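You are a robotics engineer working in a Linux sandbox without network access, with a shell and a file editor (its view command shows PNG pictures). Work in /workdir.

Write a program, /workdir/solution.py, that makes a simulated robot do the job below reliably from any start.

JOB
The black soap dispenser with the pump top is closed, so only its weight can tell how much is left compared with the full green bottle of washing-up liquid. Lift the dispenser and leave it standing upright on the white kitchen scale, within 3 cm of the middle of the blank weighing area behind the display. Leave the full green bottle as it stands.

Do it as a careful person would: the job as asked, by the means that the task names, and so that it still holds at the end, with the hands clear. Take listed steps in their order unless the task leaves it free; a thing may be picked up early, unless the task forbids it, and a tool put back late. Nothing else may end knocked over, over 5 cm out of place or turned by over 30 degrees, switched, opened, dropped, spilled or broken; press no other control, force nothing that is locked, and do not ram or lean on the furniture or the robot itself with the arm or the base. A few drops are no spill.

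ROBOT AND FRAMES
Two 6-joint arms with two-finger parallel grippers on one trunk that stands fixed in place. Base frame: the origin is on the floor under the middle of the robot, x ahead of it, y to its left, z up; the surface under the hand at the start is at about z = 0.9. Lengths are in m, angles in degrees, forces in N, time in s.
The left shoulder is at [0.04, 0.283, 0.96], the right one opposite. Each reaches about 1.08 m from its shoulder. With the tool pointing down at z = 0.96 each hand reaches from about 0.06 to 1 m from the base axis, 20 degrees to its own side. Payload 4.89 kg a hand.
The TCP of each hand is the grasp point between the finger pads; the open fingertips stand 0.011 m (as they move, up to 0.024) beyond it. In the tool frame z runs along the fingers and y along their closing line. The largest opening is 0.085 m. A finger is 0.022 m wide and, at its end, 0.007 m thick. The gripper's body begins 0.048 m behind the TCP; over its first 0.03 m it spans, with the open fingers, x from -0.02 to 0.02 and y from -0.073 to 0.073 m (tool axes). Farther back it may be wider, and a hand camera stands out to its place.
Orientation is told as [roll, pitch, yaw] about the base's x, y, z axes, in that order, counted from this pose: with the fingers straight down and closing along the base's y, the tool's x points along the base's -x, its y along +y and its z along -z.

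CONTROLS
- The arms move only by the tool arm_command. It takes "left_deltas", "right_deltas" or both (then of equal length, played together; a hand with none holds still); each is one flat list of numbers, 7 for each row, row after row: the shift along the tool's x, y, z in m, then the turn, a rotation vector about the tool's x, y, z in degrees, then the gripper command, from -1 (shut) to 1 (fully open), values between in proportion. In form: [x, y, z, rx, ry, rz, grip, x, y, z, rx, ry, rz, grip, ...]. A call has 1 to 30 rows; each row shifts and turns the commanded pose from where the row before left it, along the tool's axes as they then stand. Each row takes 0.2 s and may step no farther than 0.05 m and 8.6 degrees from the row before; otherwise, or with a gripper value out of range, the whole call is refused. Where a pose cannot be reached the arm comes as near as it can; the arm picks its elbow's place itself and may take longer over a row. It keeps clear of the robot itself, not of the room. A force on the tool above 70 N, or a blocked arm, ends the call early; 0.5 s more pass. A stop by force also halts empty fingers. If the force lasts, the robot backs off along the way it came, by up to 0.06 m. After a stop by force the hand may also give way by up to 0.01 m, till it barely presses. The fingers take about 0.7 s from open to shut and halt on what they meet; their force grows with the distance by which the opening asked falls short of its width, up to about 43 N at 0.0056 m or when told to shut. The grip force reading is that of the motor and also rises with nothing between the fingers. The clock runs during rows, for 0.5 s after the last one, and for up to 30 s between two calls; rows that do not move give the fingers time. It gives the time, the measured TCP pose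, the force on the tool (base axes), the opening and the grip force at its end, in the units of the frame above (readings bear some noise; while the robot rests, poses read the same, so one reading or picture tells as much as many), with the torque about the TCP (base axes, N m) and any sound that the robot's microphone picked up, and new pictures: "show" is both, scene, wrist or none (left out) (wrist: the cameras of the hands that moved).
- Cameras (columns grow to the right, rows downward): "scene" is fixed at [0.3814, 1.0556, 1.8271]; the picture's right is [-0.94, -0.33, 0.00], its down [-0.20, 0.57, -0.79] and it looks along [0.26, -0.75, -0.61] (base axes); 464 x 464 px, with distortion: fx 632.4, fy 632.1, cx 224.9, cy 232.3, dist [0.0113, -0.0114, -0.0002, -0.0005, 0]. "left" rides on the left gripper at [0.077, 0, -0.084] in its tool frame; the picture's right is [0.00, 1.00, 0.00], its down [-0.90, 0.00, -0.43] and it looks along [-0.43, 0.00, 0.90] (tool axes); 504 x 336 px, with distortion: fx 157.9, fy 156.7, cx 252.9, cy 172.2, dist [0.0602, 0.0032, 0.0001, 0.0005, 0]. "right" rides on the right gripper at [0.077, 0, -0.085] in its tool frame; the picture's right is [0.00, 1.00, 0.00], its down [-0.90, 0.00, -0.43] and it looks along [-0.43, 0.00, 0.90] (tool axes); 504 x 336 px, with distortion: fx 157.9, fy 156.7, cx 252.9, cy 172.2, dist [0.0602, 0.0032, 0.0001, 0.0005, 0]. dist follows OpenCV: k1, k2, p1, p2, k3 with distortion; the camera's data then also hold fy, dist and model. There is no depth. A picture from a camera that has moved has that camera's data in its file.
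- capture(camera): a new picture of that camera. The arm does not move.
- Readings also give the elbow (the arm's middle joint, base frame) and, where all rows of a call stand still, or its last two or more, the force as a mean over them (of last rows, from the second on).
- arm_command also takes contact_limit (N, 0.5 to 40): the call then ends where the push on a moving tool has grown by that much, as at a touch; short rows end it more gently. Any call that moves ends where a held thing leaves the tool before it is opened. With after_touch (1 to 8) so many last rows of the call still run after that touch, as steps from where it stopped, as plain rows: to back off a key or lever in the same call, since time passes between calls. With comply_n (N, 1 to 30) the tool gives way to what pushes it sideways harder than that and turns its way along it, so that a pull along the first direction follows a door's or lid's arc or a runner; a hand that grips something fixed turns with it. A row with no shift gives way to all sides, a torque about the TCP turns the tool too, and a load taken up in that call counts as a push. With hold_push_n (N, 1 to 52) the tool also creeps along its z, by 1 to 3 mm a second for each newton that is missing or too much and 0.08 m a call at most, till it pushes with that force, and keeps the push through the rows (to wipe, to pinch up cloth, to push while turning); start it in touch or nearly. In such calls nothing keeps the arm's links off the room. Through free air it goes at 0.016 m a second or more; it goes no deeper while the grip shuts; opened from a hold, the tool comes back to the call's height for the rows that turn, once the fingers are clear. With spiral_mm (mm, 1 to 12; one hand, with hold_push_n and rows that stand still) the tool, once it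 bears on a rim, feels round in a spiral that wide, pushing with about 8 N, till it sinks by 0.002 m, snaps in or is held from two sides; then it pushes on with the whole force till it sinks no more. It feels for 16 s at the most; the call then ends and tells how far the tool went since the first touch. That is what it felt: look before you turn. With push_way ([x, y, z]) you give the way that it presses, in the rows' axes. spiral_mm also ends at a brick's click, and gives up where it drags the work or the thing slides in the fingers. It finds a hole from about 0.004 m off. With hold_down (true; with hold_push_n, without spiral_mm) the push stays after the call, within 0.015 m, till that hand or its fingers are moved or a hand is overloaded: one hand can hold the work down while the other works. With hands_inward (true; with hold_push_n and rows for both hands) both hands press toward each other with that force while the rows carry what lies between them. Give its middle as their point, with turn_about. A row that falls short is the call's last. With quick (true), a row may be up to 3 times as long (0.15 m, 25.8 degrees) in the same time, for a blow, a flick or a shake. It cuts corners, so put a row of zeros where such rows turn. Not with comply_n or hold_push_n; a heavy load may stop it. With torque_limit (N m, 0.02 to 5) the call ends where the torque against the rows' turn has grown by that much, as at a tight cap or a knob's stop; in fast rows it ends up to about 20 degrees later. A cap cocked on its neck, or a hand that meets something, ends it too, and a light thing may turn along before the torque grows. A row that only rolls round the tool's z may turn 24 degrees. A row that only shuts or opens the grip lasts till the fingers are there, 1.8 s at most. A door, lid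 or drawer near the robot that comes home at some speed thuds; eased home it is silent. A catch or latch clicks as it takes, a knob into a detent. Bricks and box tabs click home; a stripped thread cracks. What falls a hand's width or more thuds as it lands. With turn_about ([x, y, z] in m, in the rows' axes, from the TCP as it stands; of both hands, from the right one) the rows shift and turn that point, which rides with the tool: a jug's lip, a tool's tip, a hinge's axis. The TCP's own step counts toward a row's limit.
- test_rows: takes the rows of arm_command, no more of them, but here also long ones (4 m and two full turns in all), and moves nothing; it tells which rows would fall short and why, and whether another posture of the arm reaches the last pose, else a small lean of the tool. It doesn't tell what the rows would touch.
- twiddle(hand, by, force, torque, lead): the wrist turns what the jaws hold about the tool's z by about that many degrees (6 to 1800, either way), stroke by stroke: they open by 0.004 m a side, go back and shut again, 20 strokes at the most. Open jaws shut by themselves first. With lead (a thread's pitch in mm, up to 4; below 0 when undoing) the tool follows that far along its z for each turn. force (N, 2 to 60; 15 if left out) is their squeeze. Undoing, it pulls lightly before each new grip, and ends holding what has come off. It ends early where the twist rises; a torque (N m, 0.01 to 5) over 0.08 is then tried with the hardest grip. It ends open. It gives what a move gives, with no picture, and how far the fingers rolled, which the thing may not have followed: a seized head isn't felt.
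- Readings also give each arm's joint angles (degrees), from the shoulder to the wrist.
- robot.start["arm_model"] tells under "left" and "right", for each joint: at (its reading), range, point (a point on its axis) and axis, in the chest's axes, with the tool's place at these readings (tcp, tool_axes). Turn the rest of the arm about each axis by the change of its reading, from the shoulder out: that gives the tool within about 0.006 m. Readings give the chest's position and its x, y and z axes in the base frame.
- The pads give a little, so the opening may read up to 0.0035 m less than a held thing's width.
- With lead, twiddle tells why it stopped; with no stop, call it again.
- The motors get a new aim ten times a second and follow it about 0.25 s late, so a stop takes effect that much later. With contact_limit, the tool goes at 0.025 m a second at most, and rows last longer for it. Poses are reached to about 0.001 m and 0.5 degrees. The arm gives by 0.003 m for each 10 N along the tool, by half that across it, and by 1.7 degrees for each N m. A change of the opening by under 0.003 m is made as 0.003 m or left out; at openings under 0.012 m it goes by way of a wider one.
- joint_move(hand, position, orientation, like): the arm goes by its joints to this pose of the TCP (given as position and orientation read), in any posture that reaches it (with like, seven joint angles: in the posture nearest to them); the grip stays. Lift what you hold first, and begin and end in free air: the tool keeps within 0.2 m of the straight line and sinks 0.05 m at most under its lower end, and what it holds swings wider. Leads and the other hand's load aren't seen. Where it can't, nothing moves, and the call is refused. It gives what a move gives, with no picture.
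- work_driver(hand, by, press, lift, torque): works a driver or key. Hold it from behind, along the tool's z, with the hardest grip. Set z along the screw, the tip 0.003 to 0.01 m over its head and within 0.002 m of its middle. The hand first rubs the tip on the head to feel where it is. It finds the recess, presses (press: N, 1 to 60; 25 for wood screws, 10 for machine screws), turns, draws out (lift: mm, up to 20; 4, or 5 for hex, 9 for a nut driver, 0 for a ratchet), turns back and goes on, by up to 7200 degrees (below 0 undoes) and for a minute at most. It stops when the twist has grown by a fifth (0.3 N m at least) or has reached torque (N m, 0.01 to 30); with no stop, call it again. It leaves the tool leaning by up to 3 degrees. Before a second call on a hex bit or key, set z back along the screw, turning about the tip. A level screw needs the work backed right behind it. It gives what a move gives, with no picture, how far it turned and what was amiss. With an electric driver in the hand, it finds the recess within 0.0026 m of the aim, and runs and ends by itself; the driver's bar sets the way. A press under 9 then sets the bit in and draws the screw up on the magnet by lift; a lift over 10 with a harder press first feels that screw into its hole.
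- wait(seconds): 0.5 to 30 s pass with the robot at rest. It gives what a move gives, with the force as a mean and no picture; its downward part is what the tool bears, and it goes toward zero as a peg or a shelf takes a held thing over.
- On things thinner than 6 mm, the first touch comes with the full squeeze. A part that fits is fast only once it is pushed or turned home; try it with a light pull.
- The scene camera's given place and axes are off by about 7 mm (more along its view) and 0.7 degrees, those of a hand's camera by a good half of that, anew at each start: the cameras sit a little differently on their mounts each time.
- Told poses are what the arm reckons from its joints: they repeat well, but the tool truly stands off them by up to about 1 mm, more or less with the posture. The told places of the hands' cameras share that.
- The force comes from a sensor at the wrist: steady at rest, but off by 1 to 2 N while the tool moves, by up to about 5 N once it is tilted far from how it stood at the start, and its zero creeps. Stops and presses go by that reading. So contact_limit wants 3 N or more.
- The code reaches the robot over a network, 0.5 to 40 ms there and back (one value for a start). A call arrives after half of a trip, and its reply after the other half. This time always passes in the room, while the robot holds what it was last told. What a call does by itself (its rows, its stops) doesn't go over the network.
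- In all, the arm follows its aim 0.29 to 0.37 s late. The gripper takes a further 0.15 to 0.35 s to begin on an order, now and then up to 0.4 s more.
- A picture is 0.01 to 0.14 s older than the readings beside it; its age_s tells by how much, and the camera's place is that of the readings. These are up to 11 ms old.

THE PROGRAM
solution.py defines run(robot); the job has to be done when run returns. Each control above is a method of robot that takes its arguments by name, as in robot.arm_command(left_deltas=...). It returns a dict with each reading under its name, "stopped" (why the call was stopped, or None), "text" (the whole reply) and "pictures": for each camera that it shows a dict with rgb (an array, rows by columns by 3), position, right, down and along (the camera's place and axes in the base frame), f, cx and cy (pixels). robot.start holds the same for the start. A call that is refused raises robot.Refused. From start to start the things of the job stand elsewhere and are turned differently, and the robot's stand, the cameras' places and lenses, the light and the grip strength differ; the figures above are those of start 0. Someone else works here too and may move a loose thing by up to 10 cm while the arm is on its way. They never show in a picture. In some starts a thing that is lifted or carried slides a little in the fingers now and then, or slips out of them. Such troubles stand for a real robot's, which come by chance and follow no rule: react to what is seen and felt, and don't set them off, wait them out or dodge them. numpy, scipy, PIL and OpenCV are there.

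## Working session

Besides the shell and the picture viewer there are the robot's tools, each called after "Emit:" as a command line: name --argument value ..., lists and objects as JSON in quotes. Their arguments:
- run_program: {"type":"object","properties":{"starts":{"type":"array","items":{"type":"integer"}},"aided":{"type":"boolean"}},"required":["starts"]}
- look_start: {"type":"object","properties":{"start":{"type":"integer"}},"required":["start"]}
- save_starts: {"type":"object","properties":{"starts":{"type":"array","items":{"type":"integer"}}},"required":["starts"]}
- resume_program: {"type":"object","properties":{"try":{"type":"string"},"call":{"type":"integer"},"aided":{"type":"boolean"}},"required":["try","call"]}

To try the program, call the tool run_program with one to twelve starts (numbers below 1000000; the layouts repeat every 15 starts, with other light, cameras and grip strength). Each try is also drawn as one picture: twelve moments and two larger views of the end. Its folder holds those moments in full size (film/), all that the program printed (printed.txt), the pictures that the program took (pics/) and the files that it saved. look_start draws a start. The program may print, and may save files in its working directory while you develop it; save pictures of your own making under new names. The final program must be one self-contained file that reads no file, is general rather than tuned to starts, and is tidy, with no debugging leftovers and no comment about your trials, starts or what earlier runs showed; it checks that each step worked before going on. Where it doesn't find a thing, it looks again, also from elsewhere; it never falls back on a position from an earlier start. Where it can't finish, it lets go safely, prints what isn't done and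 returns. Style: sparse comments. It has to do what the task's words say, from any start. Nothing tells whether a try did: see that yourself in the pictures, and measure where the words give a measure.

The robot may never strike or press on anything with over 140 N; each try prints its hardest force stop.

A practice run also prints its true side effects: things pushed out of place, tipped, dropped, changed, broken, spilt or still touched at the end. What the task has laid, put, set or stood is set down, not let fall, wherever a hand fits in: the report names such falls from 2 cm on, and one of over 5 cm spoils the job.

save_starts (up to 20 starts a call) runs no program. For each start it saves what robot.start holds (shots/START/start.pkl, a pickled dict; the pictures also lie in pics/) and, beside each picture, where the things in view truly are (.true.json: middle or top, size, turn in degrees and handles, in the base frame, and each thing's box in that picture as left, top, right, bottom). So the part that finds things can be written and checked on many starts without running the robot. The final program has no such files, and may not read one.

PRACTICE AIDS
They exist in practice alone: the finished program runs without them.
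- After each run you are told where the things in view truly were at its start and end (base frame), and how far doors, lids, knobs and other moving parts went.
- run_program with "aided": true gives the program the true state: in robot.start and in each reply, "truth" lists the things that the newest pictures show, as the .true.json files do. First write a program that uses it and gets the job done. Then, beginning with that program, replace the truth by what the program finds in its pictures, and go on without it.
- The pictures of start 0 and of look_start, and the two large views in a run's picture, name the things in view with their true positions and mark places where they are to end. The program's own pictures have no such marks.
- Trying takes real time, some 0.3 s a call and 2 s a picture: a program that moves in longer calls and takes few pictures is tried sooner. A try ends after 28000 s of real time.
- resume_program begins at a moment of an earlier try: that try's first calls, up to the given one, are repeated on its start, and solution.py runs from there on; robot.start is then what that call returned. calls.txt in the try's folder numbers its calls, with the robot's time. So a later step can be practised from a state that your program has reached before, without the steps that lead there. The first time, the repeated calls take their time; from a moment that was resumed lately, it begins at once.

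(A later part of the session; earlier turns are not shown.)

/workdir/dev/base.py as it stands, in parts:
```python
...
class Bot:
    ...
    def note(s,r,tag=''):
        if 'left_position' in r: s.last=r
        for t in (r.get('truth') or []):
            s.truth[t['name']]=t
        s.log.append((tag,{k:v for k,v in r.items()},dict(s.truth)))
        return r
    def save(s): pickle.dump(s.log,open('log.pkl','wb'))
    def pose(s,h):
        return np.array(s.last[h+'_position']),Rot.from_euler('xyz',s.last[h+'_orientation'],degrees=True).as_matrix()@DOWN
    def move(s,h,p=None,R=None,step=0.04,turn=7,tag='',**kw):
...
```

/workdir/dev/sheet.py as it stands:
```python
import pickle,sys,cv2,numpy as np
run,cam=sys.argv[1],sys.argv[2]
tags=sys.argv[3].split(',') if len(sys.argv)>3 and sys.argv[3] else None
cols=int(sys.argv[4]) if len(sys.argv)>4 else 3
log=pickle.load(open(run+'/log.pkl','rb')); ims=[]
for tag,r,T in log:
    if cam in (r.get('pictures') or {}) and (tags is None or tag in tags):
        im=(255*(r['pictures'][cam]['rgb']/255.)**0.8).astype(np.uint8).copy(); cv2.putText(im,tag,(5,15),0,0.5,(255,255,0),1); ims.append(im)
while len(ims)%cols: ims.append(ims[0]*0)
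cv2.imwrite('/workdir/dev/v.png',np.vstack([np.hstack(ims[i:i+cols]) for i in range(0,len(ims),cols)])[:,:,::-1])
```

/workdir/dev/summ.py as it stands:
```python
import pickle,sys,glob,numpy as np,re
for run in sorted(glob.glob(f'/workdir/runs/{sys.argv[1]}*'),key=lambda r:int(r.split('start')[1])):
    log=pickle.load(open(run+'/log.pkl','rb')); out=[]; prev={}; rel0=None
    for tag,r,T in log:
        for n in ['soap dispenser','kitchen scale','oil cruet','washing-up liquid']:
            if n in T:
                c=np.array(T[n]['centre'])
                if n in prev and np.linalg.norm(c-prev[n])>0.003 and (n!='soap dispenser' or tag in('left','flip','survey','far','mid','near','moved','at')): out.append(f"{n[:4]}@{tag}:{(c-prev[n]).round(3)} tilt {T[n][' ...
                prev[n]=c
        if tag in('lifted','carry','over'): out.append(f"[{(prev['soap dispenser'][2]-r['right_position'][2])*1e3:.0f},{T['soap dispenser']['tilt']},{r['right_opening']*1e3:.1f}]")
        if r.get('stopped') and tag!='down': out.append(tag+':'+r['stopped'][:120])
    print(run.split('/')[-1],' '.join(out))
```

Emit:
run_program --starts '[9,10,11,12,13,14,15,17,18,23,33,27]' --aided true

```text
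start 9: the program ran to its end; ended at 30 s after 27 calls; force stops 0; side effects: none; picture: runs/005_start9/film.png
truly, at the start (base frame, m): soap dispenser middle [0.911, -0.133, 0.961], turned -136.0 degrees; kitchen scale pan top [0.653, 0.07, 0.918], turned -90.0 degrees; washing-up liquid middle [0.672, 0.295, 1.012], turned 117.0 degrees; kitchen scale tare button middle [0.549, 0.015, 0.919], slid to -0.0 (shut 0.0, open 0.002); kitchen scale middle [0.635, 0.07, 0.909], turned -90.0 degrees
truly, at the end (base frame, m): soap dispenser middle [0.655, 0.072, 0.979], turned -106.0 degrees; kitchen scale pan top [0.653, 0.07, 0.918], turned -90.0 degrees; washing-up liquid middle [0.672, 0.295, 1.012], turned 117.0 degrees; kitchen scale tare button middle [0.549, 0.015, 0.919], slid to -0.0 (shut 0.0, open 0.002); kitchen scale middle [0.635, 0.07, 0.909], turned -90.0 degrees; soap pump middle [0.645, 0.075, 1.072], slid to -0.0 (shut 0.0, open 0.018); wide top drawer middle [0.709, 0.295, 0.734], slid to 0.0 (shut 0.0, open 0.4)
truly, parts that move: kitchen scale tare button slides from 0 (shut) to 2 (open) mm: -0 at the start, -0 to -0 on the way, -0 at the end; soap pump slides from 0 (shut) to 18 (open) mm: -0 at the start, -0 to -0 on the way, -0 at the end; water filter lever turns from 0 (shut) to 80 (open) degrees: 0 at the start, 0 to 0 on the way, 0 at the end; wide top drawer slides from 0 (shut) to 400 (open) mm: 0 at the start, 0 to 0 on the way, 0 at the end

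start 10: the program ran to its end; ended at 33 s after 32 calls; force stops 0; side effects: none; picture: runs/005_start10/film.png
truly, at the start (base frame, m): soap dispenser middle [0.818, -0.071, 0.961], turned 101.0 degrees; kitchen scale pan top [0.654, 0.17, 0.918], turned -90.0 degrees; washing-up liquid middle [0.592, 0.532, 1.012], turned 147.0 degrees; kitchen scale tare button middle [0.55, 0.115, 0.919], slid to -0.0 (shut 0.0, open 0.002); kitchen scale middle [0.636, 0.17, 0.909], turned -90.0 degrees; soap pump middle [0.829, -0.069, 1.054], slid to -0.0 (shut 0.0, open 0.018)
truly, at the end (base frame, m): soap dispenser middle [0.657, 0.171, 0.979], turned 124.0 degrees; kitchen scale pan top [0.654, 0.17, 0.918], turned -90.0 degrees; washing-up liquid middle [0.592, 0.532, 1.012], turned 147.0 degrees; kitchen scale tare button middle [0.55, 0.115, 0.919], slid to -0.0 (shut 0.0, open 0.002); kitchen scale middle [0.636, 0.17, 0.909], turned -90.0 degrees; soap pump middle [0.666, 0.177, 1.072], slid to -0.0 (shut 0.0, open 0.018); wide top drawer middle [0.659, 0.395, 0.734], slid to 0.0 (shut 0.0, open 0.4)
truly, parts that move: kitchen scale tare button slides from 0 (shut) to 2 (open) mm: -0 at the start, -0 to -0 on the way, -0 at the end; soap pump slides from 0 (shut) to 18 (open) mm: -0 at the start, -0 to -0 on the way, -0 at the end; water filter lever turns from 0 (shut) to 80 (open) degrees: 0 at the start, 0 to 0 on the way, 0 at the end; wide top drawer slides from 0 (shut) to 400 (open) mm: 0 at the start, 0 to 0 on the way, 0 at the end

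start 11: the program ran to its end; ended at 35 s after 32 calls; force stops 0; side effects: none; picture: runs/005_start11/film.png
truly, at the start (base frame, m): soap dispenser middle [0.864, -0.084, 0.961], turned -70.0 degrees; kitchen scale pan top [0.588, 0.182, 0.918], turned -90.0 degrees; washing-up liquid middle [0.548, 0.376, 1.012], turned 168.0 degrees; kitchen scale tare button middle [0.484, 0.127, 0.919], slid to -0.0 (shut 0.0, open 0.002); soap pump middle [0.854, -0.088, 1.054], slid to -0.0 (shut 0.0, open 0.018); kitchen scale middle [0.57, 0.182, 0.909], turned -90.0 degrees; water filter lever middle [0.851, -0.39, 1.183], turned to 0.0 degrees (shut 0.0, open 80.0); oil cruet middle [0.865, -0.192, 0.977], turned -90.0 degrees
truly, at the end (base frame, m): soap dispenser middle [0.589, 0.183, 0.979], turned -40.0 degrees; kitchen scale pan top [0.588, 0.182, 0.918], turned -90.0 degrees; washing-up liquid middle [0.548, 0.376, 1.012], turned 168.0 degrees; kitchen scale tare button middle [0.484, 0.127, 0.919], slid to -0.0 (shut 0.0, open 0.002); kitchen scale middle [0.57, 0.182, 0.909], turned -90.0 degrees; soap pump middle [0.582, 0.174, 1.072], slid to -0.0 (shut 0.0, open 0.018); wide top drawer middle [0.609, 0.345, 0.734], slid to 0.0 (shut 0.0, open 0.4)
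truly, parts that move: kitchen scale tare button slides from 0 (shut) to 2 (open) mm: -0 at the start, -0 to -0 on the way, -0 at the end; soap pump slides from 0 (shut) to 18 (open) mm: -0 at the start, -0 to -0 on the way, -0 at the end; water filter lever turns from 0 (shut) to 80 (open) degrees: 0 at the start, 0 to 0 on the way, 0 at the end; wide top drawer slides from 0 (shut) to 400 (open) mm: 0 at the start, 0 to 0 on the way, 0 at the end

start 12: the program ran to its end; ended at 29 s after 27 calls; force stops 0; side effects: none; picture: runs/005_start12/film.png
truly, at the start (base frame, m): soap dispenser middle [0.982, -0.2, 0.961], turned -32.0 degrees; kitchen scale pan top [0.638, 0.039, 0.918], turned -90.0 degrees; washing-up liquid middle [0.631, 0.418, 1.012], turned 162.0 degrees; kitchen scale middle [0.62, 0.039, 0.909], turned -90.0 degrees; kitchen scale tare button middle [0.534, -0.016, 0.919], slid to -0.0 (shut 0.0, open 0.002); water filter lever middle [0.901, -0.44, 1.183], turned to 0.0 degrees (shut 0.0, open 80.0); oil cruet middle [0.915, -0.335, 0.977], turned -90.0 degrees; soap pump middle [0.976, -0.21, 1.054], slid to -0.0 (shut 0.0, open 0.018)
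truly, at the end (base frame, m): soap dispenser middle [0.64, 0.04, 0.979], turned -1.0 degrees; kitchen scale pan top [0.638, 0.039, 0.918], turned -90.0 degrees; washing-up liquid middle [0.631, 0.418, 1.012], turned 162.0 degrees; kitchen scale tare button middle [0.534, -0.016, 0.919], slid to -0.0 (shut 0.0, open 0.002); kitchen scale middle [0.62, 0.039, 0.909], turned -90.0 degrees; soap pump middle [0.64, 0.029, 1.072], slid to -0.0 (shut 0.0, open 0.018); wide top drawer middle [0.659, 0.295, 0.734], slid to 0.0 (shut 0.0, open 0.4)
truly, parts that move: kitchen scale tare button slides from 0 (shut) to 2 (open) mm: -0 at the start, -0 to -0 on the way, -0 at the end; water filter lever turns from 0 (shut) to 80 (open) degrees: 0 at the start, 0 to 0 on the way, 0 at the end; soap pump slides from 0 (shut) to 18 (open) mm: -0 at the start, -0 to -0 on the way, -0 at the end; wide top drawer slides from 0 (shut) to 400 (open) mm: 0 at the start, 0 to 0 on the way, 0 at the end

start 13: the program ran to its end; ended at 34 s after 32 calls; force stops 0; side effects: none; picture: runs/005_start13/film.png
truly, at the start (base frame, m): soap dispenser middle [0.911, -0.081, 0.961], turned -2.0 degrees; kitchen scale pan top [0.606, 0.12, 0.918], turned -90.0 degrees; washing-up liquid middle [0.611, 0.451, 1.012], turned 21.0 degrees; kitchen scale middle [0.588, 0.12, 0.909], turned -90.0 degrees; kitchen scale tare button middle [0.502, 0.065, 0.919], slid to -0.0 (shut 0.0, open 0.002); water filter lever middle [0.901, -0.39, 1.183], turned to 0.0 degrees (shut 0.0, open 80.0); soap pump middle [0.911, -0.092, 1.054], slid to -0.0 (shut 0.0, open 0.018); oil cruet middle [0.883, -0.254, 0.977], turned -90.0 degrees
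truly, at the end (base frame, m): soap dispenser middle [0.608, 0.122, 0.979], turned 28.0 degrees; kitchen scale pan top [0.606, 0.12, 0.918], turned -90.0 degrees; washing-up liquid middle [0.611, 0.451, 1.012], turned 21.0 degrees; kitchen scale tare button middle [0.502, 0.065, 0.919], slid to -0.0 (shut 0.0, open 0.002); kitchen scale middle [0.588, 0.12, 0.909], turned -90.0 degrees; soap pump middle [0.613, 0.112, 1.072], slid to -0.0 (shut 0.0, open 0.018); wide top drawer middle [0.659, 0.345, 0.734], slid to 0.0 (shut 0.0, open 0.4)
truly, parts that move: kitchen scale tare button slides from 0 (shut) to 2 (open) mm: -0 at the start, -0 to -0 on the way, -0 at the end; water filter lever turns from 0 (shut) to 80 (open) degrees: 0 at the start, 0 to 0 on the way, 0 at the end; soap pump slides from 0 (shut) to 18 (open) mm: -0 at the start, -0 to -0 on the way, -0 at the end; wide top drawer slides from 0 (shut) to 400 (open) mm: 0 at the start, 0 to 0 on the way, 0 at the end

start 14: the program ran to its end; ended at 29 s after 27 calls; force stops 0; side effects: none; picture: runs/005_start14/film.png
truly, at the start (base frame, m): soap dispenser middle [0.748, -0.129, 0.961], turned -169.0 degrees; kitchen scale pan top [0.638, 0.087, 0.918], turned -90.0 degrees; washing-up liquid middle [0.646, 0.453, 1.012], turned 97.0 degrees; kitchen scale middle [0.62, 0.087, 0.909], turned -90.0 degrees; kitchen scale tare button middle [0.534, 0.032, 0.919], slid to -0.0 (shut 0.0, open 0.002); soap pump middle [0.746, -0.118, 1.054], slid to -0.0 (shut 0.0, open 0.018)
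truly, at the end (base frame, m): soap dispenser middle [0.641, 0.088, 0.979], turned -139.0 degrees; kitchen scale pan top [0.638, 0.087, 0.918], turned -90.0 degrees; washing-up liquid middle [0.646, 0.453, 1.012], turned 97.0 degrees; kitchen scale tare button middle [0.534, 0.032, 0.919], slid to -0.0 (shut 0.0, open 0.002); kitchen scale middle [0.62, 0.087, 0.909], turned -90.0 degrees; soap pump middle [0.633, 0.097, 1.072], slid to -0.0 (shut 0.0, open 0.018); wide top drawer middle [0.659, 0.345, 0.734], slid to 0.0 (shut 0.0, open 0.4)
truly, parts that move: kitchen scale tare button slides from 0 (shut) to 2 (open) mm: -0 at the start, -0 to -0 on the way, -0 at the end; soap pump slides from 0 (shut) to 18 (open) mm: -0 at the start, -0 to -0 on the way, -0 at the end; water filter lever turns from 0 (shut) to 80 (open) degrees: 0 at the start, 0 to 0 on the way, 0 at the end; wide top drawer slides from 0 (shut) to 400 (open) mm: 0 at the start, 0 to 0 on the way, 0 at the end

start 15: the program ran to its end; ended at 29 s after 27 calls; force stops 0; side effects: none; picture: runs/005_start15/film.png
truly, at the start (base frame, m): soap dispenser middle [0.948, -0.128, 0.961], turned -154.0 degrees; kitchen scale pan top [0.638, 0.107, 0.918], turned -90.0 degrees; washing-up liquid middle [0.597, 0.414, 1.012], turned -67.0 degrees; kitchen scale middle [0.62, 0.107, 0.909], turned -90.0 degrees; kitchen scale tare button middle [0.534, 0.052, 0.919], slid to -0.0 (shut 0.0, open 0.002); water filter lever middle [0.901, -0.44, 1.183], turned to 0.0 degrees (shut 0.0, open 80.0); serving spoon middle [0.724, 0.582, 1.066], turned -119.0 degrees
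truly, at the end (base frame, m): soap dispenser middle [0.637, 0.112, 0.979], turned -128.0 degrees; kitchen scale pan top [0.638, 0.107, 0.918], turned -90.0 degrees; washing-up liquid middle [0.597, 0.414, 1.012], turned -67.0 degrees; kitchen scale tare button middle [0.534, 0.052, 0.919], slid to -0.0 (shut 0.0, open 0.002); soap pump middle [0.628, 0.119, 1.072], slid to -0.0 (shut 0.0, open 0.018); kitchen scale middle [0.62, 0.107, 0.909], turned -90.0 degrees; wide top drawer middle [0.659, 0.295, 0.734], slid to 0.0 (shut 0.0, open 0.4)
truly, parts that move: kitchen scale tare button slides from 0 (shut) to 2 (open) mm: -0 at the start, -0 to -0 on the way, -0 at the end; water filter lever turns from 0 (shut) to 80 (open) degrees: 0 at the start, 0 to 0 on the way, 0 at the end; soap pump slides from 0 (shut) to 18 (open) mm: -0 at the start, -0 to -0 on the way, -0 at the end; wide top drawer slides from 0 (shut) to 400 (open) mm: 0 at the start, 0 to 0 on the way, 0 at the end

start 17: the program ran to its end; ended at 28 s after 27 calls; force stops 0; side effects: none; picture: runs/005_start17/film.png
truly, at the start (base frame, m): soap dispenser middle [0.683, -0.044, 0.961], turned -96.0 degrees; kitchen scale pan top [0.588, 0.217, 0.918], turned -90.0 degrees; washing-up liquid middle [0.559, 0.53, 1.012], turned 90.0 degrees; soap pump middle [0.672, -0.043, 1.054], slid to -0.0 (shut 0.0, open 0.018); kitchen scale middle [0.57, 0.217, 0.909], turned -90.0 degrees; kitchen scale tare button middle [0.484, 0.162, 0.919], slid to -0.0 (shut 0.0, open 0.002); serving spoon middle [0.674, 0.683, 1.066], turned -118.0 degrees; nylon turner middle [0.657, 0.713, 1.035], turned -179.0 degrees; wide top drawer middle [0.609, 0.395, 0.734],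 slid to 0.0 (shut 0.0, open 0.4); whisk middle [0.728, 0.705, 1.084], turned -14.0 degrees; ladle middle [0.677, 0.74, 1.052], turned 118.0 degrees; utensil holder middle [0.69, 0.715, 0.99], turned -90.0 degrees
truly, at the end (base frame, m): soap dispenser middle [0.59, 0.219, 0.979], turned -66.0 degrees; kitchen scale pan top [0.588, 0.217, 0.918], turned -90.0 degrees; washing-up liquid middle [0.559, 0.53, 1.012], turned 90.0 degrees; kitchen scale tare button middle [0.484, 0.162, 0.919], slid to -0.0 (shut 0.0, open 0.002); kitchen scale middle [0.57, 0.217, 0.909], turned -90.0 degrees; soap pump middle [0.58, 0.214, 1.072], slid to -0.0 (shut 0.0, open 0.018); wide top drawer middle [0.609, 0.395, 0.734], slid to 0.0 (shut 0.0, open 0.4)
truly, parts that move: soap pump slides from 0 (shut) to 18 (open) mm: -0 at the start, -0 to -0 on the way, -0 at the end; kitchen scale tare button slides from 0 (shut) to 2 (open) mm: -0 at the start, -0 to -0 on the way, -0 at the end; wide top drawer slides from 0 (shut) to 400 (open) mm: 0 at the start, 0 to 0 on the way, 0 at the end; water filter lever turns from 0 (shut) to 80 (open) degrees: 0 at the start, 0 to 0 on the way, 0 at the end

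start 18: the program ran to its end; ended at 29 s after 27 calls; force stops 0; side effects: soap dispenser tipped; scale was pushed out of place; soap pump is still touched; picture: runs/005_start18/film.png
truly, at the start (base frame, m): soap dispenser middle [0.822, -0.108, 0.961], turned -68.0 degrees; kitchen scale pan top [0.608, 0.12, 0.918], turned -90.0 degrees; washing-up liquid middle [0.612, 0.387, 1.012], turned -82.0 degrees; kitchen scale tare button middle [0.504, 0.065, 0.919], slid to -0.0 (shut 0.0, open 0.002); soap pump middle [0.812, -0.112, 1.054], slid to -0.0 (shut 0.0, open 0.018); kitchen scale middle [0.59, 0.12, 0.909], turned -90.0 degrees; water filter lever middle [0.901, -0.39, 1.183], turned to 0.0 degrees (shut 0.0, open 80.0); oil cruet middle [0.885, -0.254, 0.977], turned -90.0 degrees
truly, at the end (base frame, m): soap dispenser middle [0.509, 0.076, 0.964], turned 3.0 degrees; kitchen scale pan top [0.512, 0.189, 0.918], turned -63.0 degrees; washing-up liquid middle [0.612, 0.387, 1.012], turned -82.0 degrees; soap pump middle [0.453, 0.074, 1.039], slid to -0.0 (shut 0.0, open 0.018); kitchen scale tare button middle [0.445, 0.092, 0.919], slid to -0.0 (shut 0.0, open 0.002); kitchen scale middle [0.496, 0.18, 0.909], turned -63.0 degrees; wide top drawer middle [0.659, 0.345, 0.734], slid to 0.0 (shut 0.0, open 0.4)
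truly, parts that move: kitchen scale tare button slides from 0 (shut) to 2 (open) mm: -0 at the start, -0 to -0 on the way, -0 at the end; soap pump slides from 0 (shut) to 18 (open) mm: -0 at the start, -0 to -0 on the way, -0 at the end; water filter lever turns from 0 (shut) to 80 (open) degrees: 0 at the start, 0 to 0 on the way, 0 at the end; wide top drawer slides from 0 (shut) to 400 (open) mm: 0 at the start, 0 to 0 on the way, 0 at the end

start 23: the program ran to its end; ended at 29 s after 27 calls; force stops 0; side effects: none; picture: runs/005_start23/film.png
truly, at the start (base frame, m): soap dispenser middle [0.864, -0.028, 0.961], turned -70.0 degrees; kitchen scale pan top [0.588, 0.238, 0.918], turned -90.0 degrees; washing-up liquid middle [0.54, 0.435, 1.012], turned -126.0 degrees; kitchen scale tare button middle [0.484, 0.183, 0.919], slid to -0.0 (shut 0.0, open 0.002); kitchen scale middle [0.57, 0.238, 0.909], turned -90.0 degrees; soap pump middle [0.854, -0.032, 1.054], slid to -0.0 (shut 0.0, open 0.018)
truly, at the end (base frame, m): soap dispenser middle [0.588, 0.243, 0.979], turned -39.0 degrees; kitchen scale pan top [0.588, 0.238, 0.918], turned -90.0 degrees; washing-up liquid middle [0.54, 0.435, 1.012], turned -126.0 degrees; kitchen scale tare button middle [0.484, 0.183, 0.919], slid to -0.0 (shut 0.0, open 0.002); soap pump middle [0.581, 0.234, 1.072], slid to -0.0 (shut 0.0, open 0.018); kitchen scale middle [0.57, 0.238, 0.909], turned -90.0 degrees; wide top drawer middle [0.609, 0.395, 0.734], slid to 0.0 (shut 0.0, open 0.4)
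truly, parts that move: kitchen scale tare button slides from 0 (shut) to 2 (open) mm: -0 at the start, -0 to -0 on the way, -0 at the end; soap pump slides from 0 (shut) to 18 (open) mm: -0 at the start, -0 to -0 on the way, -0 at the end; water filter lever turns from 0 (shut) to 80 (open) degrees: 0 at the start, 0 to 0 on the way, 0 at the end; wide top drawer slides from 0 (shut) to 400 (open) mm: 0 at the start, 0 to 0 on the way, 0 at the end

start 33: the program ran to its end; ended at 27 s after 27 calls; force stops 0; side effects: none; picture: runs/005_start33/film.png
truly, at the start (base frame, m): soap dispenser middle [0.822, -0.108, 0.961], turned -68.0 degrees; kitchen scale pan top [0.608, 0.12, 0.918], turned -90.0 degrees; washing-up liquid middle [0.612, 0.387, 1.012], turned -82.0 degrees; kitchen scale middle [0.59, 0.12, 0.909], turned -90.0 degrees; kitchen scale tare button middle [0.504, 0.065, 0.919], slid to -0.0 (shut 0.0, open 0.002); soap pump middle [0.812, -0.112, 1.054], slid to -0.0 (shut 0.0, open 0.018); water filter lever middle [0.901, -0.39, 1.183], turned to 0.0 degrees (shut 0.0, open 80.0); oil cruet middle [0.885, -0.254, 0.977], turned -90.0 degrees
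truly, at the end (base frame, m): soap dispenser middle [0.611, 0.121, 0.979], turned -39.0 degrees; kitchen scale pan top [0.608, 0.12, 0.918], turned -90.0 degrees; washing-up liquid middle [0.612, 0.387, 1.012], turned -82.0 degrees; kitchen scale tare button middle [0.504, 0.065, 0.919], slid to -0.0 (shut 0.0, open 0.002); kitchen scale middle [0.59, 0.12, 0.909], turned -90.0 degrees; soap pump middle [0.604, 0.112, 1.072], slid to -0.0 (shut 0.0, open 0.018); wide top drawer middle [0.659, 0.345, 0.734], slid to 0.0 (shut 0.0, open 0.4)
truly, parts that move: kitchen scale tare button slides from 0 (shut) to 2 (open) mm: -0 at the start, -0 to -0 on the way, -0 at the end; soap pump slides from 0 (shut) to 18 (open) mm: -0 at the start, -0 to -0 on the way, -0 at the end; water filter lever turns from 0 (shut) to 80 (open) degrees: 0 at the start, 0 to 0 on the way, 0 at the end; wide top drawer slides from 0 (shut) to 400 (open) mm: 0 at the start, 0 to 0 on the way, 0 at the end

start 27: the program ran to its end; ended at 41 s after 37 calls; force stops 0; side effects: none; picture: runs/005_start27/film.png
truly, at the start (base frame, m): soap dispenser middle [0.982, -0.2, 0.961], turned -32.0 degrees; kitchen scale pan top [0.638, 0.039, 0.918], turned -90.0 degrees; washing-up liquid middle [0.631, 0.418, 1.012], turned 162.0 degrees; kitchen scale tare button middle [0.534, -0.016, 0.919], slid to -0.0 (shut 0.0, open 0.002); kitchen scale middle [0.62, 0.039, 0.909], turned -90.0 degrees; water filter lever middle [0.901, -0.44, 1.183], turned to 0.0 degrees (shut 0.0, open 80.0); oil cruet middle [0.915, -0.335, 0.977], turned -90.0 degrees
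truly, at the end (base frame, m): soap dispenser middle [0.641, 0.04, 0.979], turned -34.0 degrees; kitchen scale pan top [0.638, 0.039, 0.918], turned -90.0 degrees; washing-up liquid middle [0.631, 0.418, 1.012], turned 162.0 degrees; kitchen scale tare button middle [0.534, -0.016, 0.919], slid to -0.0 (shut 0.0, open 0.002); kitchen scale middle [0.62, 0.039, 0.909], turned -90.0 degrees; soap pump middle [0.634, 0.031, 1.072], slid to -0.0 (shut 0.0, open 0.018); wide top drawer middle [0.659, 0.295, 0.734], slid to 0.0 (shut 0.0, open 0.4)
truly, parts that move: kitchen scale tare button slides from 0 (shut) to 2 (open) mm: -0 at the start, -0 to -0 on the way, -0 at the end; water filter lever turns from 0 (shut) to 80 (open) degrees: 0 at the start, 0 to 0 on the way, 0 at the end; soap pump slides from 0 (shut) to 18 (open) mm: -0 at the start, -0 to -0 on the way, -0 at the end; wide top drawer slides from 0 (shut) to 400 (open) mm: 0 at the start, 0 to 0 on the way, 0 at the end
```

```bash
cd /workdir; python3 dev/summ.py 005
```

```text
005_start9 [-7,0,73.6] [-8,0,73.6] [-7,0,73.6] [-8,0,73.6] [-8,0,73.6] [-8,0,73.6]
005_start10 soap@mid:[0.04  0.011 0.   ] tilt 0 [-8,0,73.5] [-7,1,73.5] [-7,0,73.5] [-8,0,73.3] [-9,0,73.3] [-9,0,73.3]
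005_start11 soap@mid:[0.046 0.036 0.   ] tilt 0 [-7,0,72.8] [-6,0,72.8] [-7,0,72.8] [-6,0,72.8] [-6,0,72.8] [-7,0,72.8]
005_start12 [-7,0,73.2] [-7,0,73.2] [-7,0,73.2] [-7,0,73.2] [-7,0,73.2] [-7,0,73.2]
005_start13 soap@near:[-0.007 -0.068  0.   ] tilt 0 [-7,0,73.3] [-8,0,73.3] [-7,0,73.3] [-7,0,73.3] [-7,0,73.3] [-7,0,73.3]
005_start14 [-8,0,73.6] [-8,0,73.6] [-8,1,73.6] [-7,0,73.6] [-8,0,73.6] [-8,0,73.6]
005_start15 [-7,0,73.4] [-7,0,73.4] [-7,0,73.4] [-8,0,73.1] [-12,4,72.8] [-12,4,72.8]
005_start17 [-7,0,73.5] [-6,1,73.5] [-7,0,73.5] [-6,1,73.5] [-7,1,73.5] [-7,1,73.5]
005_start18 [-33,2,69.9] [-34,2,69.9] [-33,2,69.9] kitc@carry:[-0.027  0.026  0.   ] tilt 0 [-34,26,69.2] kitc@carry:[-0.065  0.034  0.   ] tilt 0 [-35,27,69.2] [-35,27,69.2]
005_start23 [-7,0,72.8] [-13,3,72.8] [-12,3,72.8] [-12,3,72.8] [-12,3,72.8] [-12,3,72.8]
005_start27 soap@near:[-0.002  0.073  0.   ] tilt 0 soap@near:[0.005 0.018 0.   ] tilt 0 [-7,0,73.6] [-7,1,73.6] [-7,0,73.6] [-7,0,73.6] [-8,0,73.6] [-7,0,73.6]
005_start33 [-6,0,73.1] [-6,0,73.1] [-6,0,73.1] [-6,0,73.1] [-6,0,73.1] [-6,0,73.1]
```

```bash
cd /workdir; for i in 18 23; do grep -E '^(at|shut|lift|carry|down)' runs/005_start$i/say.txt | cut -c1-330 | sed 's/\[[-0-9., ]*\] None/ /; s/, (.kitchen.*//; s/soap disp//' | head -5; done; python3 dev/sheet.py runs/005_start18 right at,lifted,carry 3; cp dev/v.png dev/v1.png;  python3 dev/sheet.py runs/005_start23 left survey,lifted,over 3; python3 -c "
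import cv2,numpy as np
cv2.imwrite('/workdir/dev/v.png',np.vstack([cv2.imread('/workdir/dev/v1.png'),cv2.imread('/workdir/dev/v.png')]))"
```

```text
at right 12.8 [0.8192, -0.1081, 0.9675] [1.6, 85.7, 173.5] F [-0.2, -1.8, 1.2] T [0.02, 0.32, 0.26] op 0.0851 0.0   [] [('', [0.822, -0.108, 0.961], 0)
shut right 14.9 [0.819, -0.1079, 0.9676] [-1.2, 85.8, 170.7] F [0.9, -1.5, 0.9] T [0.02, 0.26, 0.25] op 0.0733 40.4   [] [('', [0.822, -0.108, 0.961], 0)
lift right 17.2 [0.8226, -0.1081, 1.008] [-1.0, 85.7, 170.9] F [0.1, -1.7, -3.4] T [0.02, 0.26, 0.22] op 0.0699 40.0   [] [('', [0.826, -0.108, 0.975], 2)
carry right 19.1 [0.7681, -0.0505, 1.0078] [0.0, 85.9, 179.5] F [0.1, -1.4, -2.6] T [0.0, 0.37, 0.19] op 0.0699 39.4   [] [('', [0.771, -0.05, 0.974], 2)
carry right 21.0 [0.715, 0.0052, 1.0079] [-1.8, 86.2, -174.7] F [0.2, -1.4, -2.8] T [-0.02, 0.37, 0.21] op 0.0699 39.9   [] [('', [0.718, 0.006, 0.975], 2)
at right 12.6 [0.8623, -0.0273, 0.9678] [-1.4, 85.9, 170.6] F [-2.0, 2.9, 2.1] T [-0.07, 0.24, -0.33] op 0.0852 0.1   [] [('', [0.864, -0.028, 0.961], 0)
shut right 14.7 [0.862, -0.0273, 0.9679] [0.1, 86.0, 172.2] F [-1.2, 3.3, 2.4] T [-0.1, 0.26, -0.37] op 0.0728 26.0   [] [('', [0.864, -0.028, 0.961], 0)
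lift right 16.3 [0.864, -0.0282, 1.0076] [0.4, 86.0, 172.6] F [-1.6, 2.9, -2.5] T [-0.06, 0.19, -0.34] op 0.0728 25.9   [] [('', [0.866, -0.029, 1.001], 0)
carry right 18.3 [0.795, 0.0388, 1.0075] [0.7, 86.0, -179.6] F [-1.4, 2.7, -2.3] T [-0.09, 0.22, -0.32] op 0.0728 25.4   [] [('', [0.797, 0.039, 0.995], 3)
carry right 20.3 [0.7267, 0.1062, 1.0083] [1.3, 85.9, -171.7] F [-1.5, 2.6, -2.3] T [-0.12, 0.19, -0.33] op 0.0728 25.1   [] [('', [0.728, 0.107, 0.996], 3)
```

View /workdir/dev/v.png

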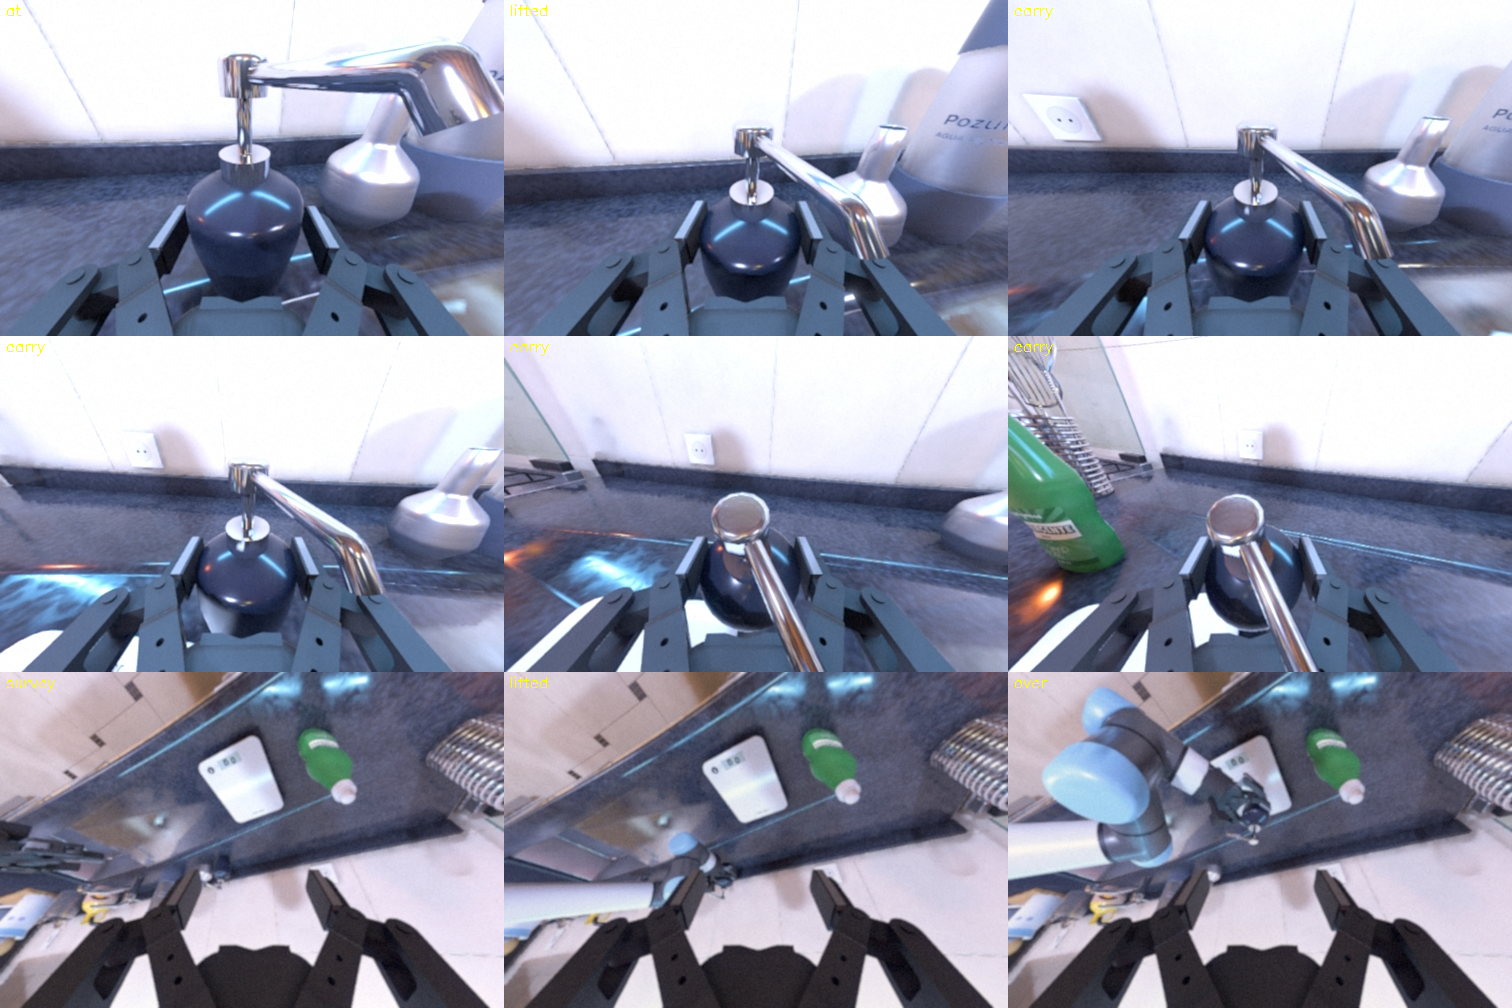

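```bash
cd /workdir; sed -n 8,12p runs/005_start18/calls.txt
cat dev/base.py > solution.py; cat >> solution.py <<'E'
import time
def run(robot):
    b=Bot(robot); b.grip['right']=-1
    try:
        p,R=b.pose('right')
        for up in [0.01,0.02,0.03,0.04,0.048,0.048,0.048]:
            r=b.move('right',p+[0,0,up],R,tag='step',show='wrist',step=0.005)
            for k in range(2):
                r=b.note(robot.capture(camera='right'),'cap'); t=b.truth['soap dispenser']
                print(t['centre'],t['tilt'],file=b.out,flush=True)
                time.sleep(0.1)
    finally: b.save()
E
```

```text
8 11.1 s arm_command
9 12.8 s arm_command
10 14.9 s arm_command
11 17.2 s arm_command
12 17.2 s capture
```

Emit:
resume_program --try "runs/005_start18" --call 10 --aided true

```text
start 18: the program ran to its end; ended at 25 s after 21 calls; force stops 0; side effects: soap dispenser is still touched; picture: runs/006_start18/film.png
truly, at the start (base frame, m): soap dispenser middle [0.822, -0.108, 0.961], turned -68.0 degrees; kitchen scale pan top [0.608, 0.12, 0.918], turned -90.0 degrees; washing-up liquid middle [0.612, 0.387, 1.012], turned -82.0 degrees; kitchen scale tare button middle [0.504, 0.065, 0.919], slid to -0.0 (shut 0.0, open 0.002); soap pump middle [0.812, -0.112, 1.054], slid to -0.0 (shut 0.0, open 0.018); kitchen scale middle [0.59, 0.12, 0.909], turned -90.0 degrees; water filter lever middle [0.901, -0.39, 1.183], turned to 0.0 degrees (shut 0.0, open 80.0); oil cruet middle [0.885, -0.254, 0.977], turned -90.0 degrees
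truly, at the end (base frame, m): soap dispenser middle [0.823, -0.109, 0.989], turned -69.0 degrees; kitchen scale pan top [0.608, 0.12, 0.918], turned -90.0 degrees; washing-up liquid middle [0.612, 0.387, 1.012], turned -82.0 degrees; soap pump middle [0.813, -0.112, 1.082], slid to -0.0 (shut 0.0, open 0.018); oil cruet middle [0.885, -0.254, 0.977], turned -90.0 degrees; water filter lever middle [0.901, -0.39, 1.183], turned to 0.0 degrees (shut 0.0, open 80.0); kitchen scale middle [0.59, 0.12, 0.909], turned -90.0 degrees; kitchen scale tare button middle [0.504, 0.065, 0.919], slid to -0.0 (shut 0.0, open 0.002)
truly, parts that move: kitchen scale tare button slides from 0 (shut) to 2 (open) mm: -0 at the start, -0 to -0 on the way, -0 at the end; soap pump slides from 0 (shut) to 18 (open) mm: -0 at the start, -0 to -0 on the way, -0 at the end; water filter lever turns from 0 (shut) to 80 (open) degrees: 0 at the start, 0 to 0 on the way, 0 at the end
```

```bash
cd /workdir; cut -c1-330 runs/006_start18/say.txt | sed 's/\[[-0-9., ]*\] None/ /; s/, (.kitchen.*//; s/soap disp//'
```

```text
step right 16.1 [0.8198, -0.1085, 0.9778] [-1.1, 85.7, 170.8] F [-0.2, -1.8, -3.5] T [0.01, 0.23, 0.24] op 0.0733 40.8   [] [('', [0.823, -0.109, 0.971], 0)
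[0.823, -0.109, 0.971] 0
[0.823, -0.109, 0.971] 0
step right 18.3 [0.8191, -0.1074, 0.9875] [-3.4, 85.9, 168.5] F [-0.5, -2.1, 1.0] T [0.06, 0.25, 0.23] op 0.0718 40.7   [] [('', [0.823, -0.108, 0.961], 0)
[0.823, -0.108, 0.961] 0
[0.823, -0.108, 0.961] 0
step right 19.9 [0.8193, -0.1075, 0.9968] [-2.1, 85.8, 169.8] F [-0.5, -1.4, -3.4] T [0.01, 0.26, 0.17] op 0.0718 40.3   [] [('', [0.823, -0.108, 0.971], 0)
[0.823, -0.108, 0.971] 0
[0.823, -0.108, 0.971] 0
step right 21.4 [0.8189, -0.1078, 1.0077] [-2.2, 85.8, 169.7] F [-0.2, -1.4, -3.8] T [0.02, 0.22, 0.2] op 0.0718 40.7   [] [('', [0.823, -0.108, 0.982], 0)
[0.823, -0.108, 0.982] 0
[0.822, -0.108, 0.982] 0
step right 22.7 [0.8191, -0.1079, 1.0159] [-2.1, 85.8, 169.8] F [0.1, -1.7, -3.1] T [0.03, 0.3, 0.22] op 0.0718 40.8   [] [('', [0.823, -0.109, 0.99], 0)
[0.823, -0.109, 0.99] 0
[0.823, -0.109, 0.99] 0
step right 23.8 [0.8191, -0.1077, 1.0151] [4.3, 85.7, 176.2] F [0.1, -1.9, -3.4] T [0.02, 0.25, 0.24] op 0.0718 40.6   [] [('', [0.823, -0.109, 0.989], 1)
[0.823, -0.109, 0.989] 1
[0.823, -0.109, 0.989] 1
step right 24.9 [0.8193, -0.1078, 1.0151] [-2.0, 85.7, 169.9] F [0.1, -1.7, -3.1] T [0.03, 0.3, 0.21] op 0.0718 40.8   [] [('', [0.823, -0.109, 0.989], 0)
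[0.823, -0.109, 0.989] 0
[0.823, -0.109, 0.989] 0
```

```bash
cd /workdir; cat > dev/rect.py <<'E'
import pickle,sys,cv2,numpy as np
def proj(p,P):
    d=P-p['position']; x=d@p['right']; y=d@p['down']; z=d@p['along']; x=x/z;y=y/z
    k1,k2,p1,p2,k3=p['dist']; r=x*x+y*y; s=1+k1*r+k2*r*r
    return np.stack([p['f']*(x*s+2*p1*x*y+p2*(r+2*x*x))+p['cx'],p['fy']*(y*s+p1*(r+2*y*y)+2*p2*x*y)+p['cy']],-1)
def board(p,c,w=0.075,h=0.175,s=4000):
    c=np.array([c[0],c[1],0.9]); u=c-p['position'];u[2]=0;D=np.linalg.norm(u);u/=D; r=np.array([u[1],-u[0],0])
    a,b=np.meshgrid(np.arange(-w,w,1/s),np.arange(h,-0.02,-1/s))
    uv=proj(p,c+a[...,None]*r+b[...,None]*[0,0,1]).astype(np.float32)
    im=cv2.remap(p['rgb'],uv[...,0],uv[...,1],cv2.INTER_CUBIC); im=(255*(im/255.)**0.6).astype(np.uint8)
    for k in range(0,18): 
        y=int((h-k*0.01)*s); cv2.line(im,(0,y),(12,y),(255,0,0)); cv2.putText(im,str(k*10),(14,y+4),0,0.4,(255,0,0))
        for j in range(-7,8): im[y-1:y+1,int((w+j*0.01)*s)-1:int((w+j*0.01)*s)+1]=(255,255,0)
    cv2.putText(im,f'D{D:.3f} H{p["position"][2]-.9:.3f}',(60,15),0,0.5,(255,0,0))
    return im
if __name__=='__main__':
    L={t:(r,T) for t,r,T in pickle.load(open('runs/002_start0/log.pkl','rb'))}
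    ims=[board(L['near'][0]['pictures']['right'],[0.948,-0.128]),board(L['back'][0]['pictures']['right'],[0.641,0.108]),board(L['mid'][0]['pictures']['right'],[0.915,-0.267])]
    cv2.imwrite('dev/v.png',np.hstack(ims)[:,:,::-1])
E
python3 dev/rect.py
```

```text
(no output)
```

View /workdir/dev/v.png

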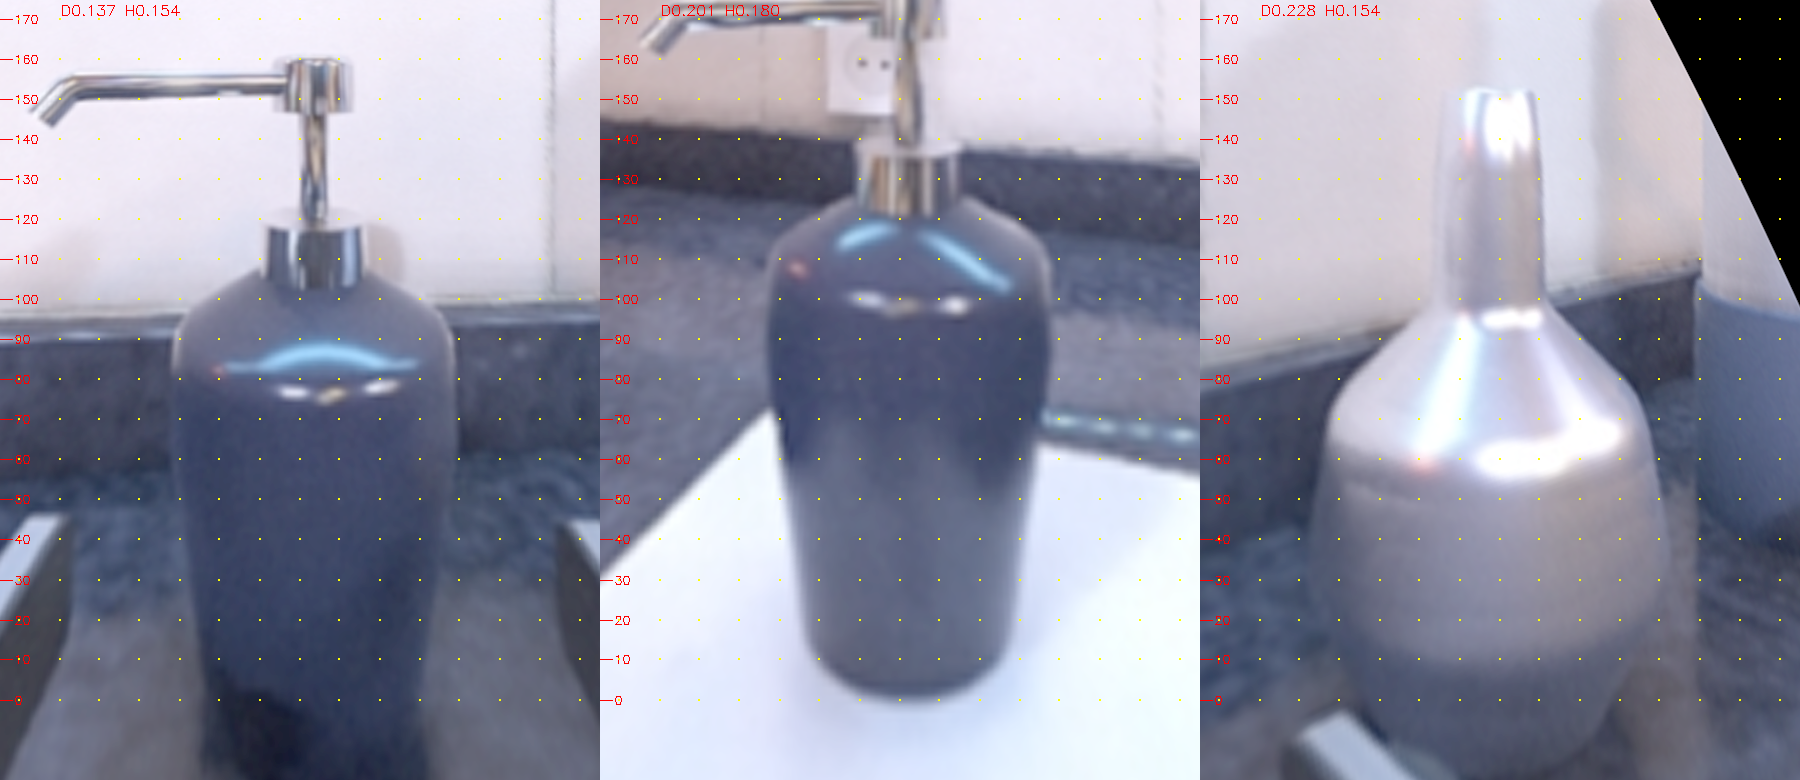

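```bash
cd /workdir; cat > dev/pads.py <<'E'
import sys; sys.path.insert(0,'dev')
from rect import *
from scipy.spatial.transform import Rotation as Rot
ims=[]
for run in ['003_start1','003_start3','005_start18','005_start23','005_start12','003_start7']:
    L={t:(r,T) for t,r,T in pickle.load(open(f'runs/{run}/log.pkl','rb'))}
    r=L['far'][0]; p=r['pictures']['right']
    R=Rot.from_euler('xyz',r['right_orientation'],degrees=True).as_matrix()@np.diag([-1.,1,-1]); t=np.array(r['right_position'])
    print(R.T@(p['position']-t),R.T@p['along'])
    k=4; x0,y0=140,175
    im=cv2.resize((255*(p['rgb'][y0:y0+110,x0:x0+230]/255.)**0.7).astype(np.uint8),None,fx=k,fy=k,interpolation=cv2.INTER_CUBIC)
    for s in(-1,1):
        P=np.array([[x,s*y,z] for x in(-.011,.011) for y in(.0425,.0495) for z in(-.0265,.011)])
        for u in proj(p,P@R.T+t): cv2.circle(im,tuple(((u-[x0,y0]+.5)*k).astype(int)),2,(255,0,0),-1)
    ims.append(im)
cv2.imwrite('dev/v.png',np.vstack([np.hstack(ims[i:i+2]) for i in(0,2,4)])[:,:,::-1])
E
python3 dev/pads.py
```

```text
[ 0.07643231 -0.00018758 -0.0847302 ] [-0.42998715 -0.00121713  0.90286259]
[ 0.07620075 -0.00031817 -0.08393452] [-4.29783405e-01 -6.31430052e-04  9.02922420e-01]
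[ 0.07559627 -0.00011324 -0.08474698] [-0.43134897  0.00138813  0.90219082]
[ 7.60337169e-02 -7.26855874e-05 -8.50493892e-02] [-4.29356099e-01  5.96085859e-04  9.03084517e-01]
[ 0.07603889  0.00044568 -0.08404837] [-4.30604011e-01 -5.69954526e-04  9.02520931e-01]
[ 0.07621036  0.00015789 -0.08480764] [-0.4316088   0.0011774   0.90215213]
```

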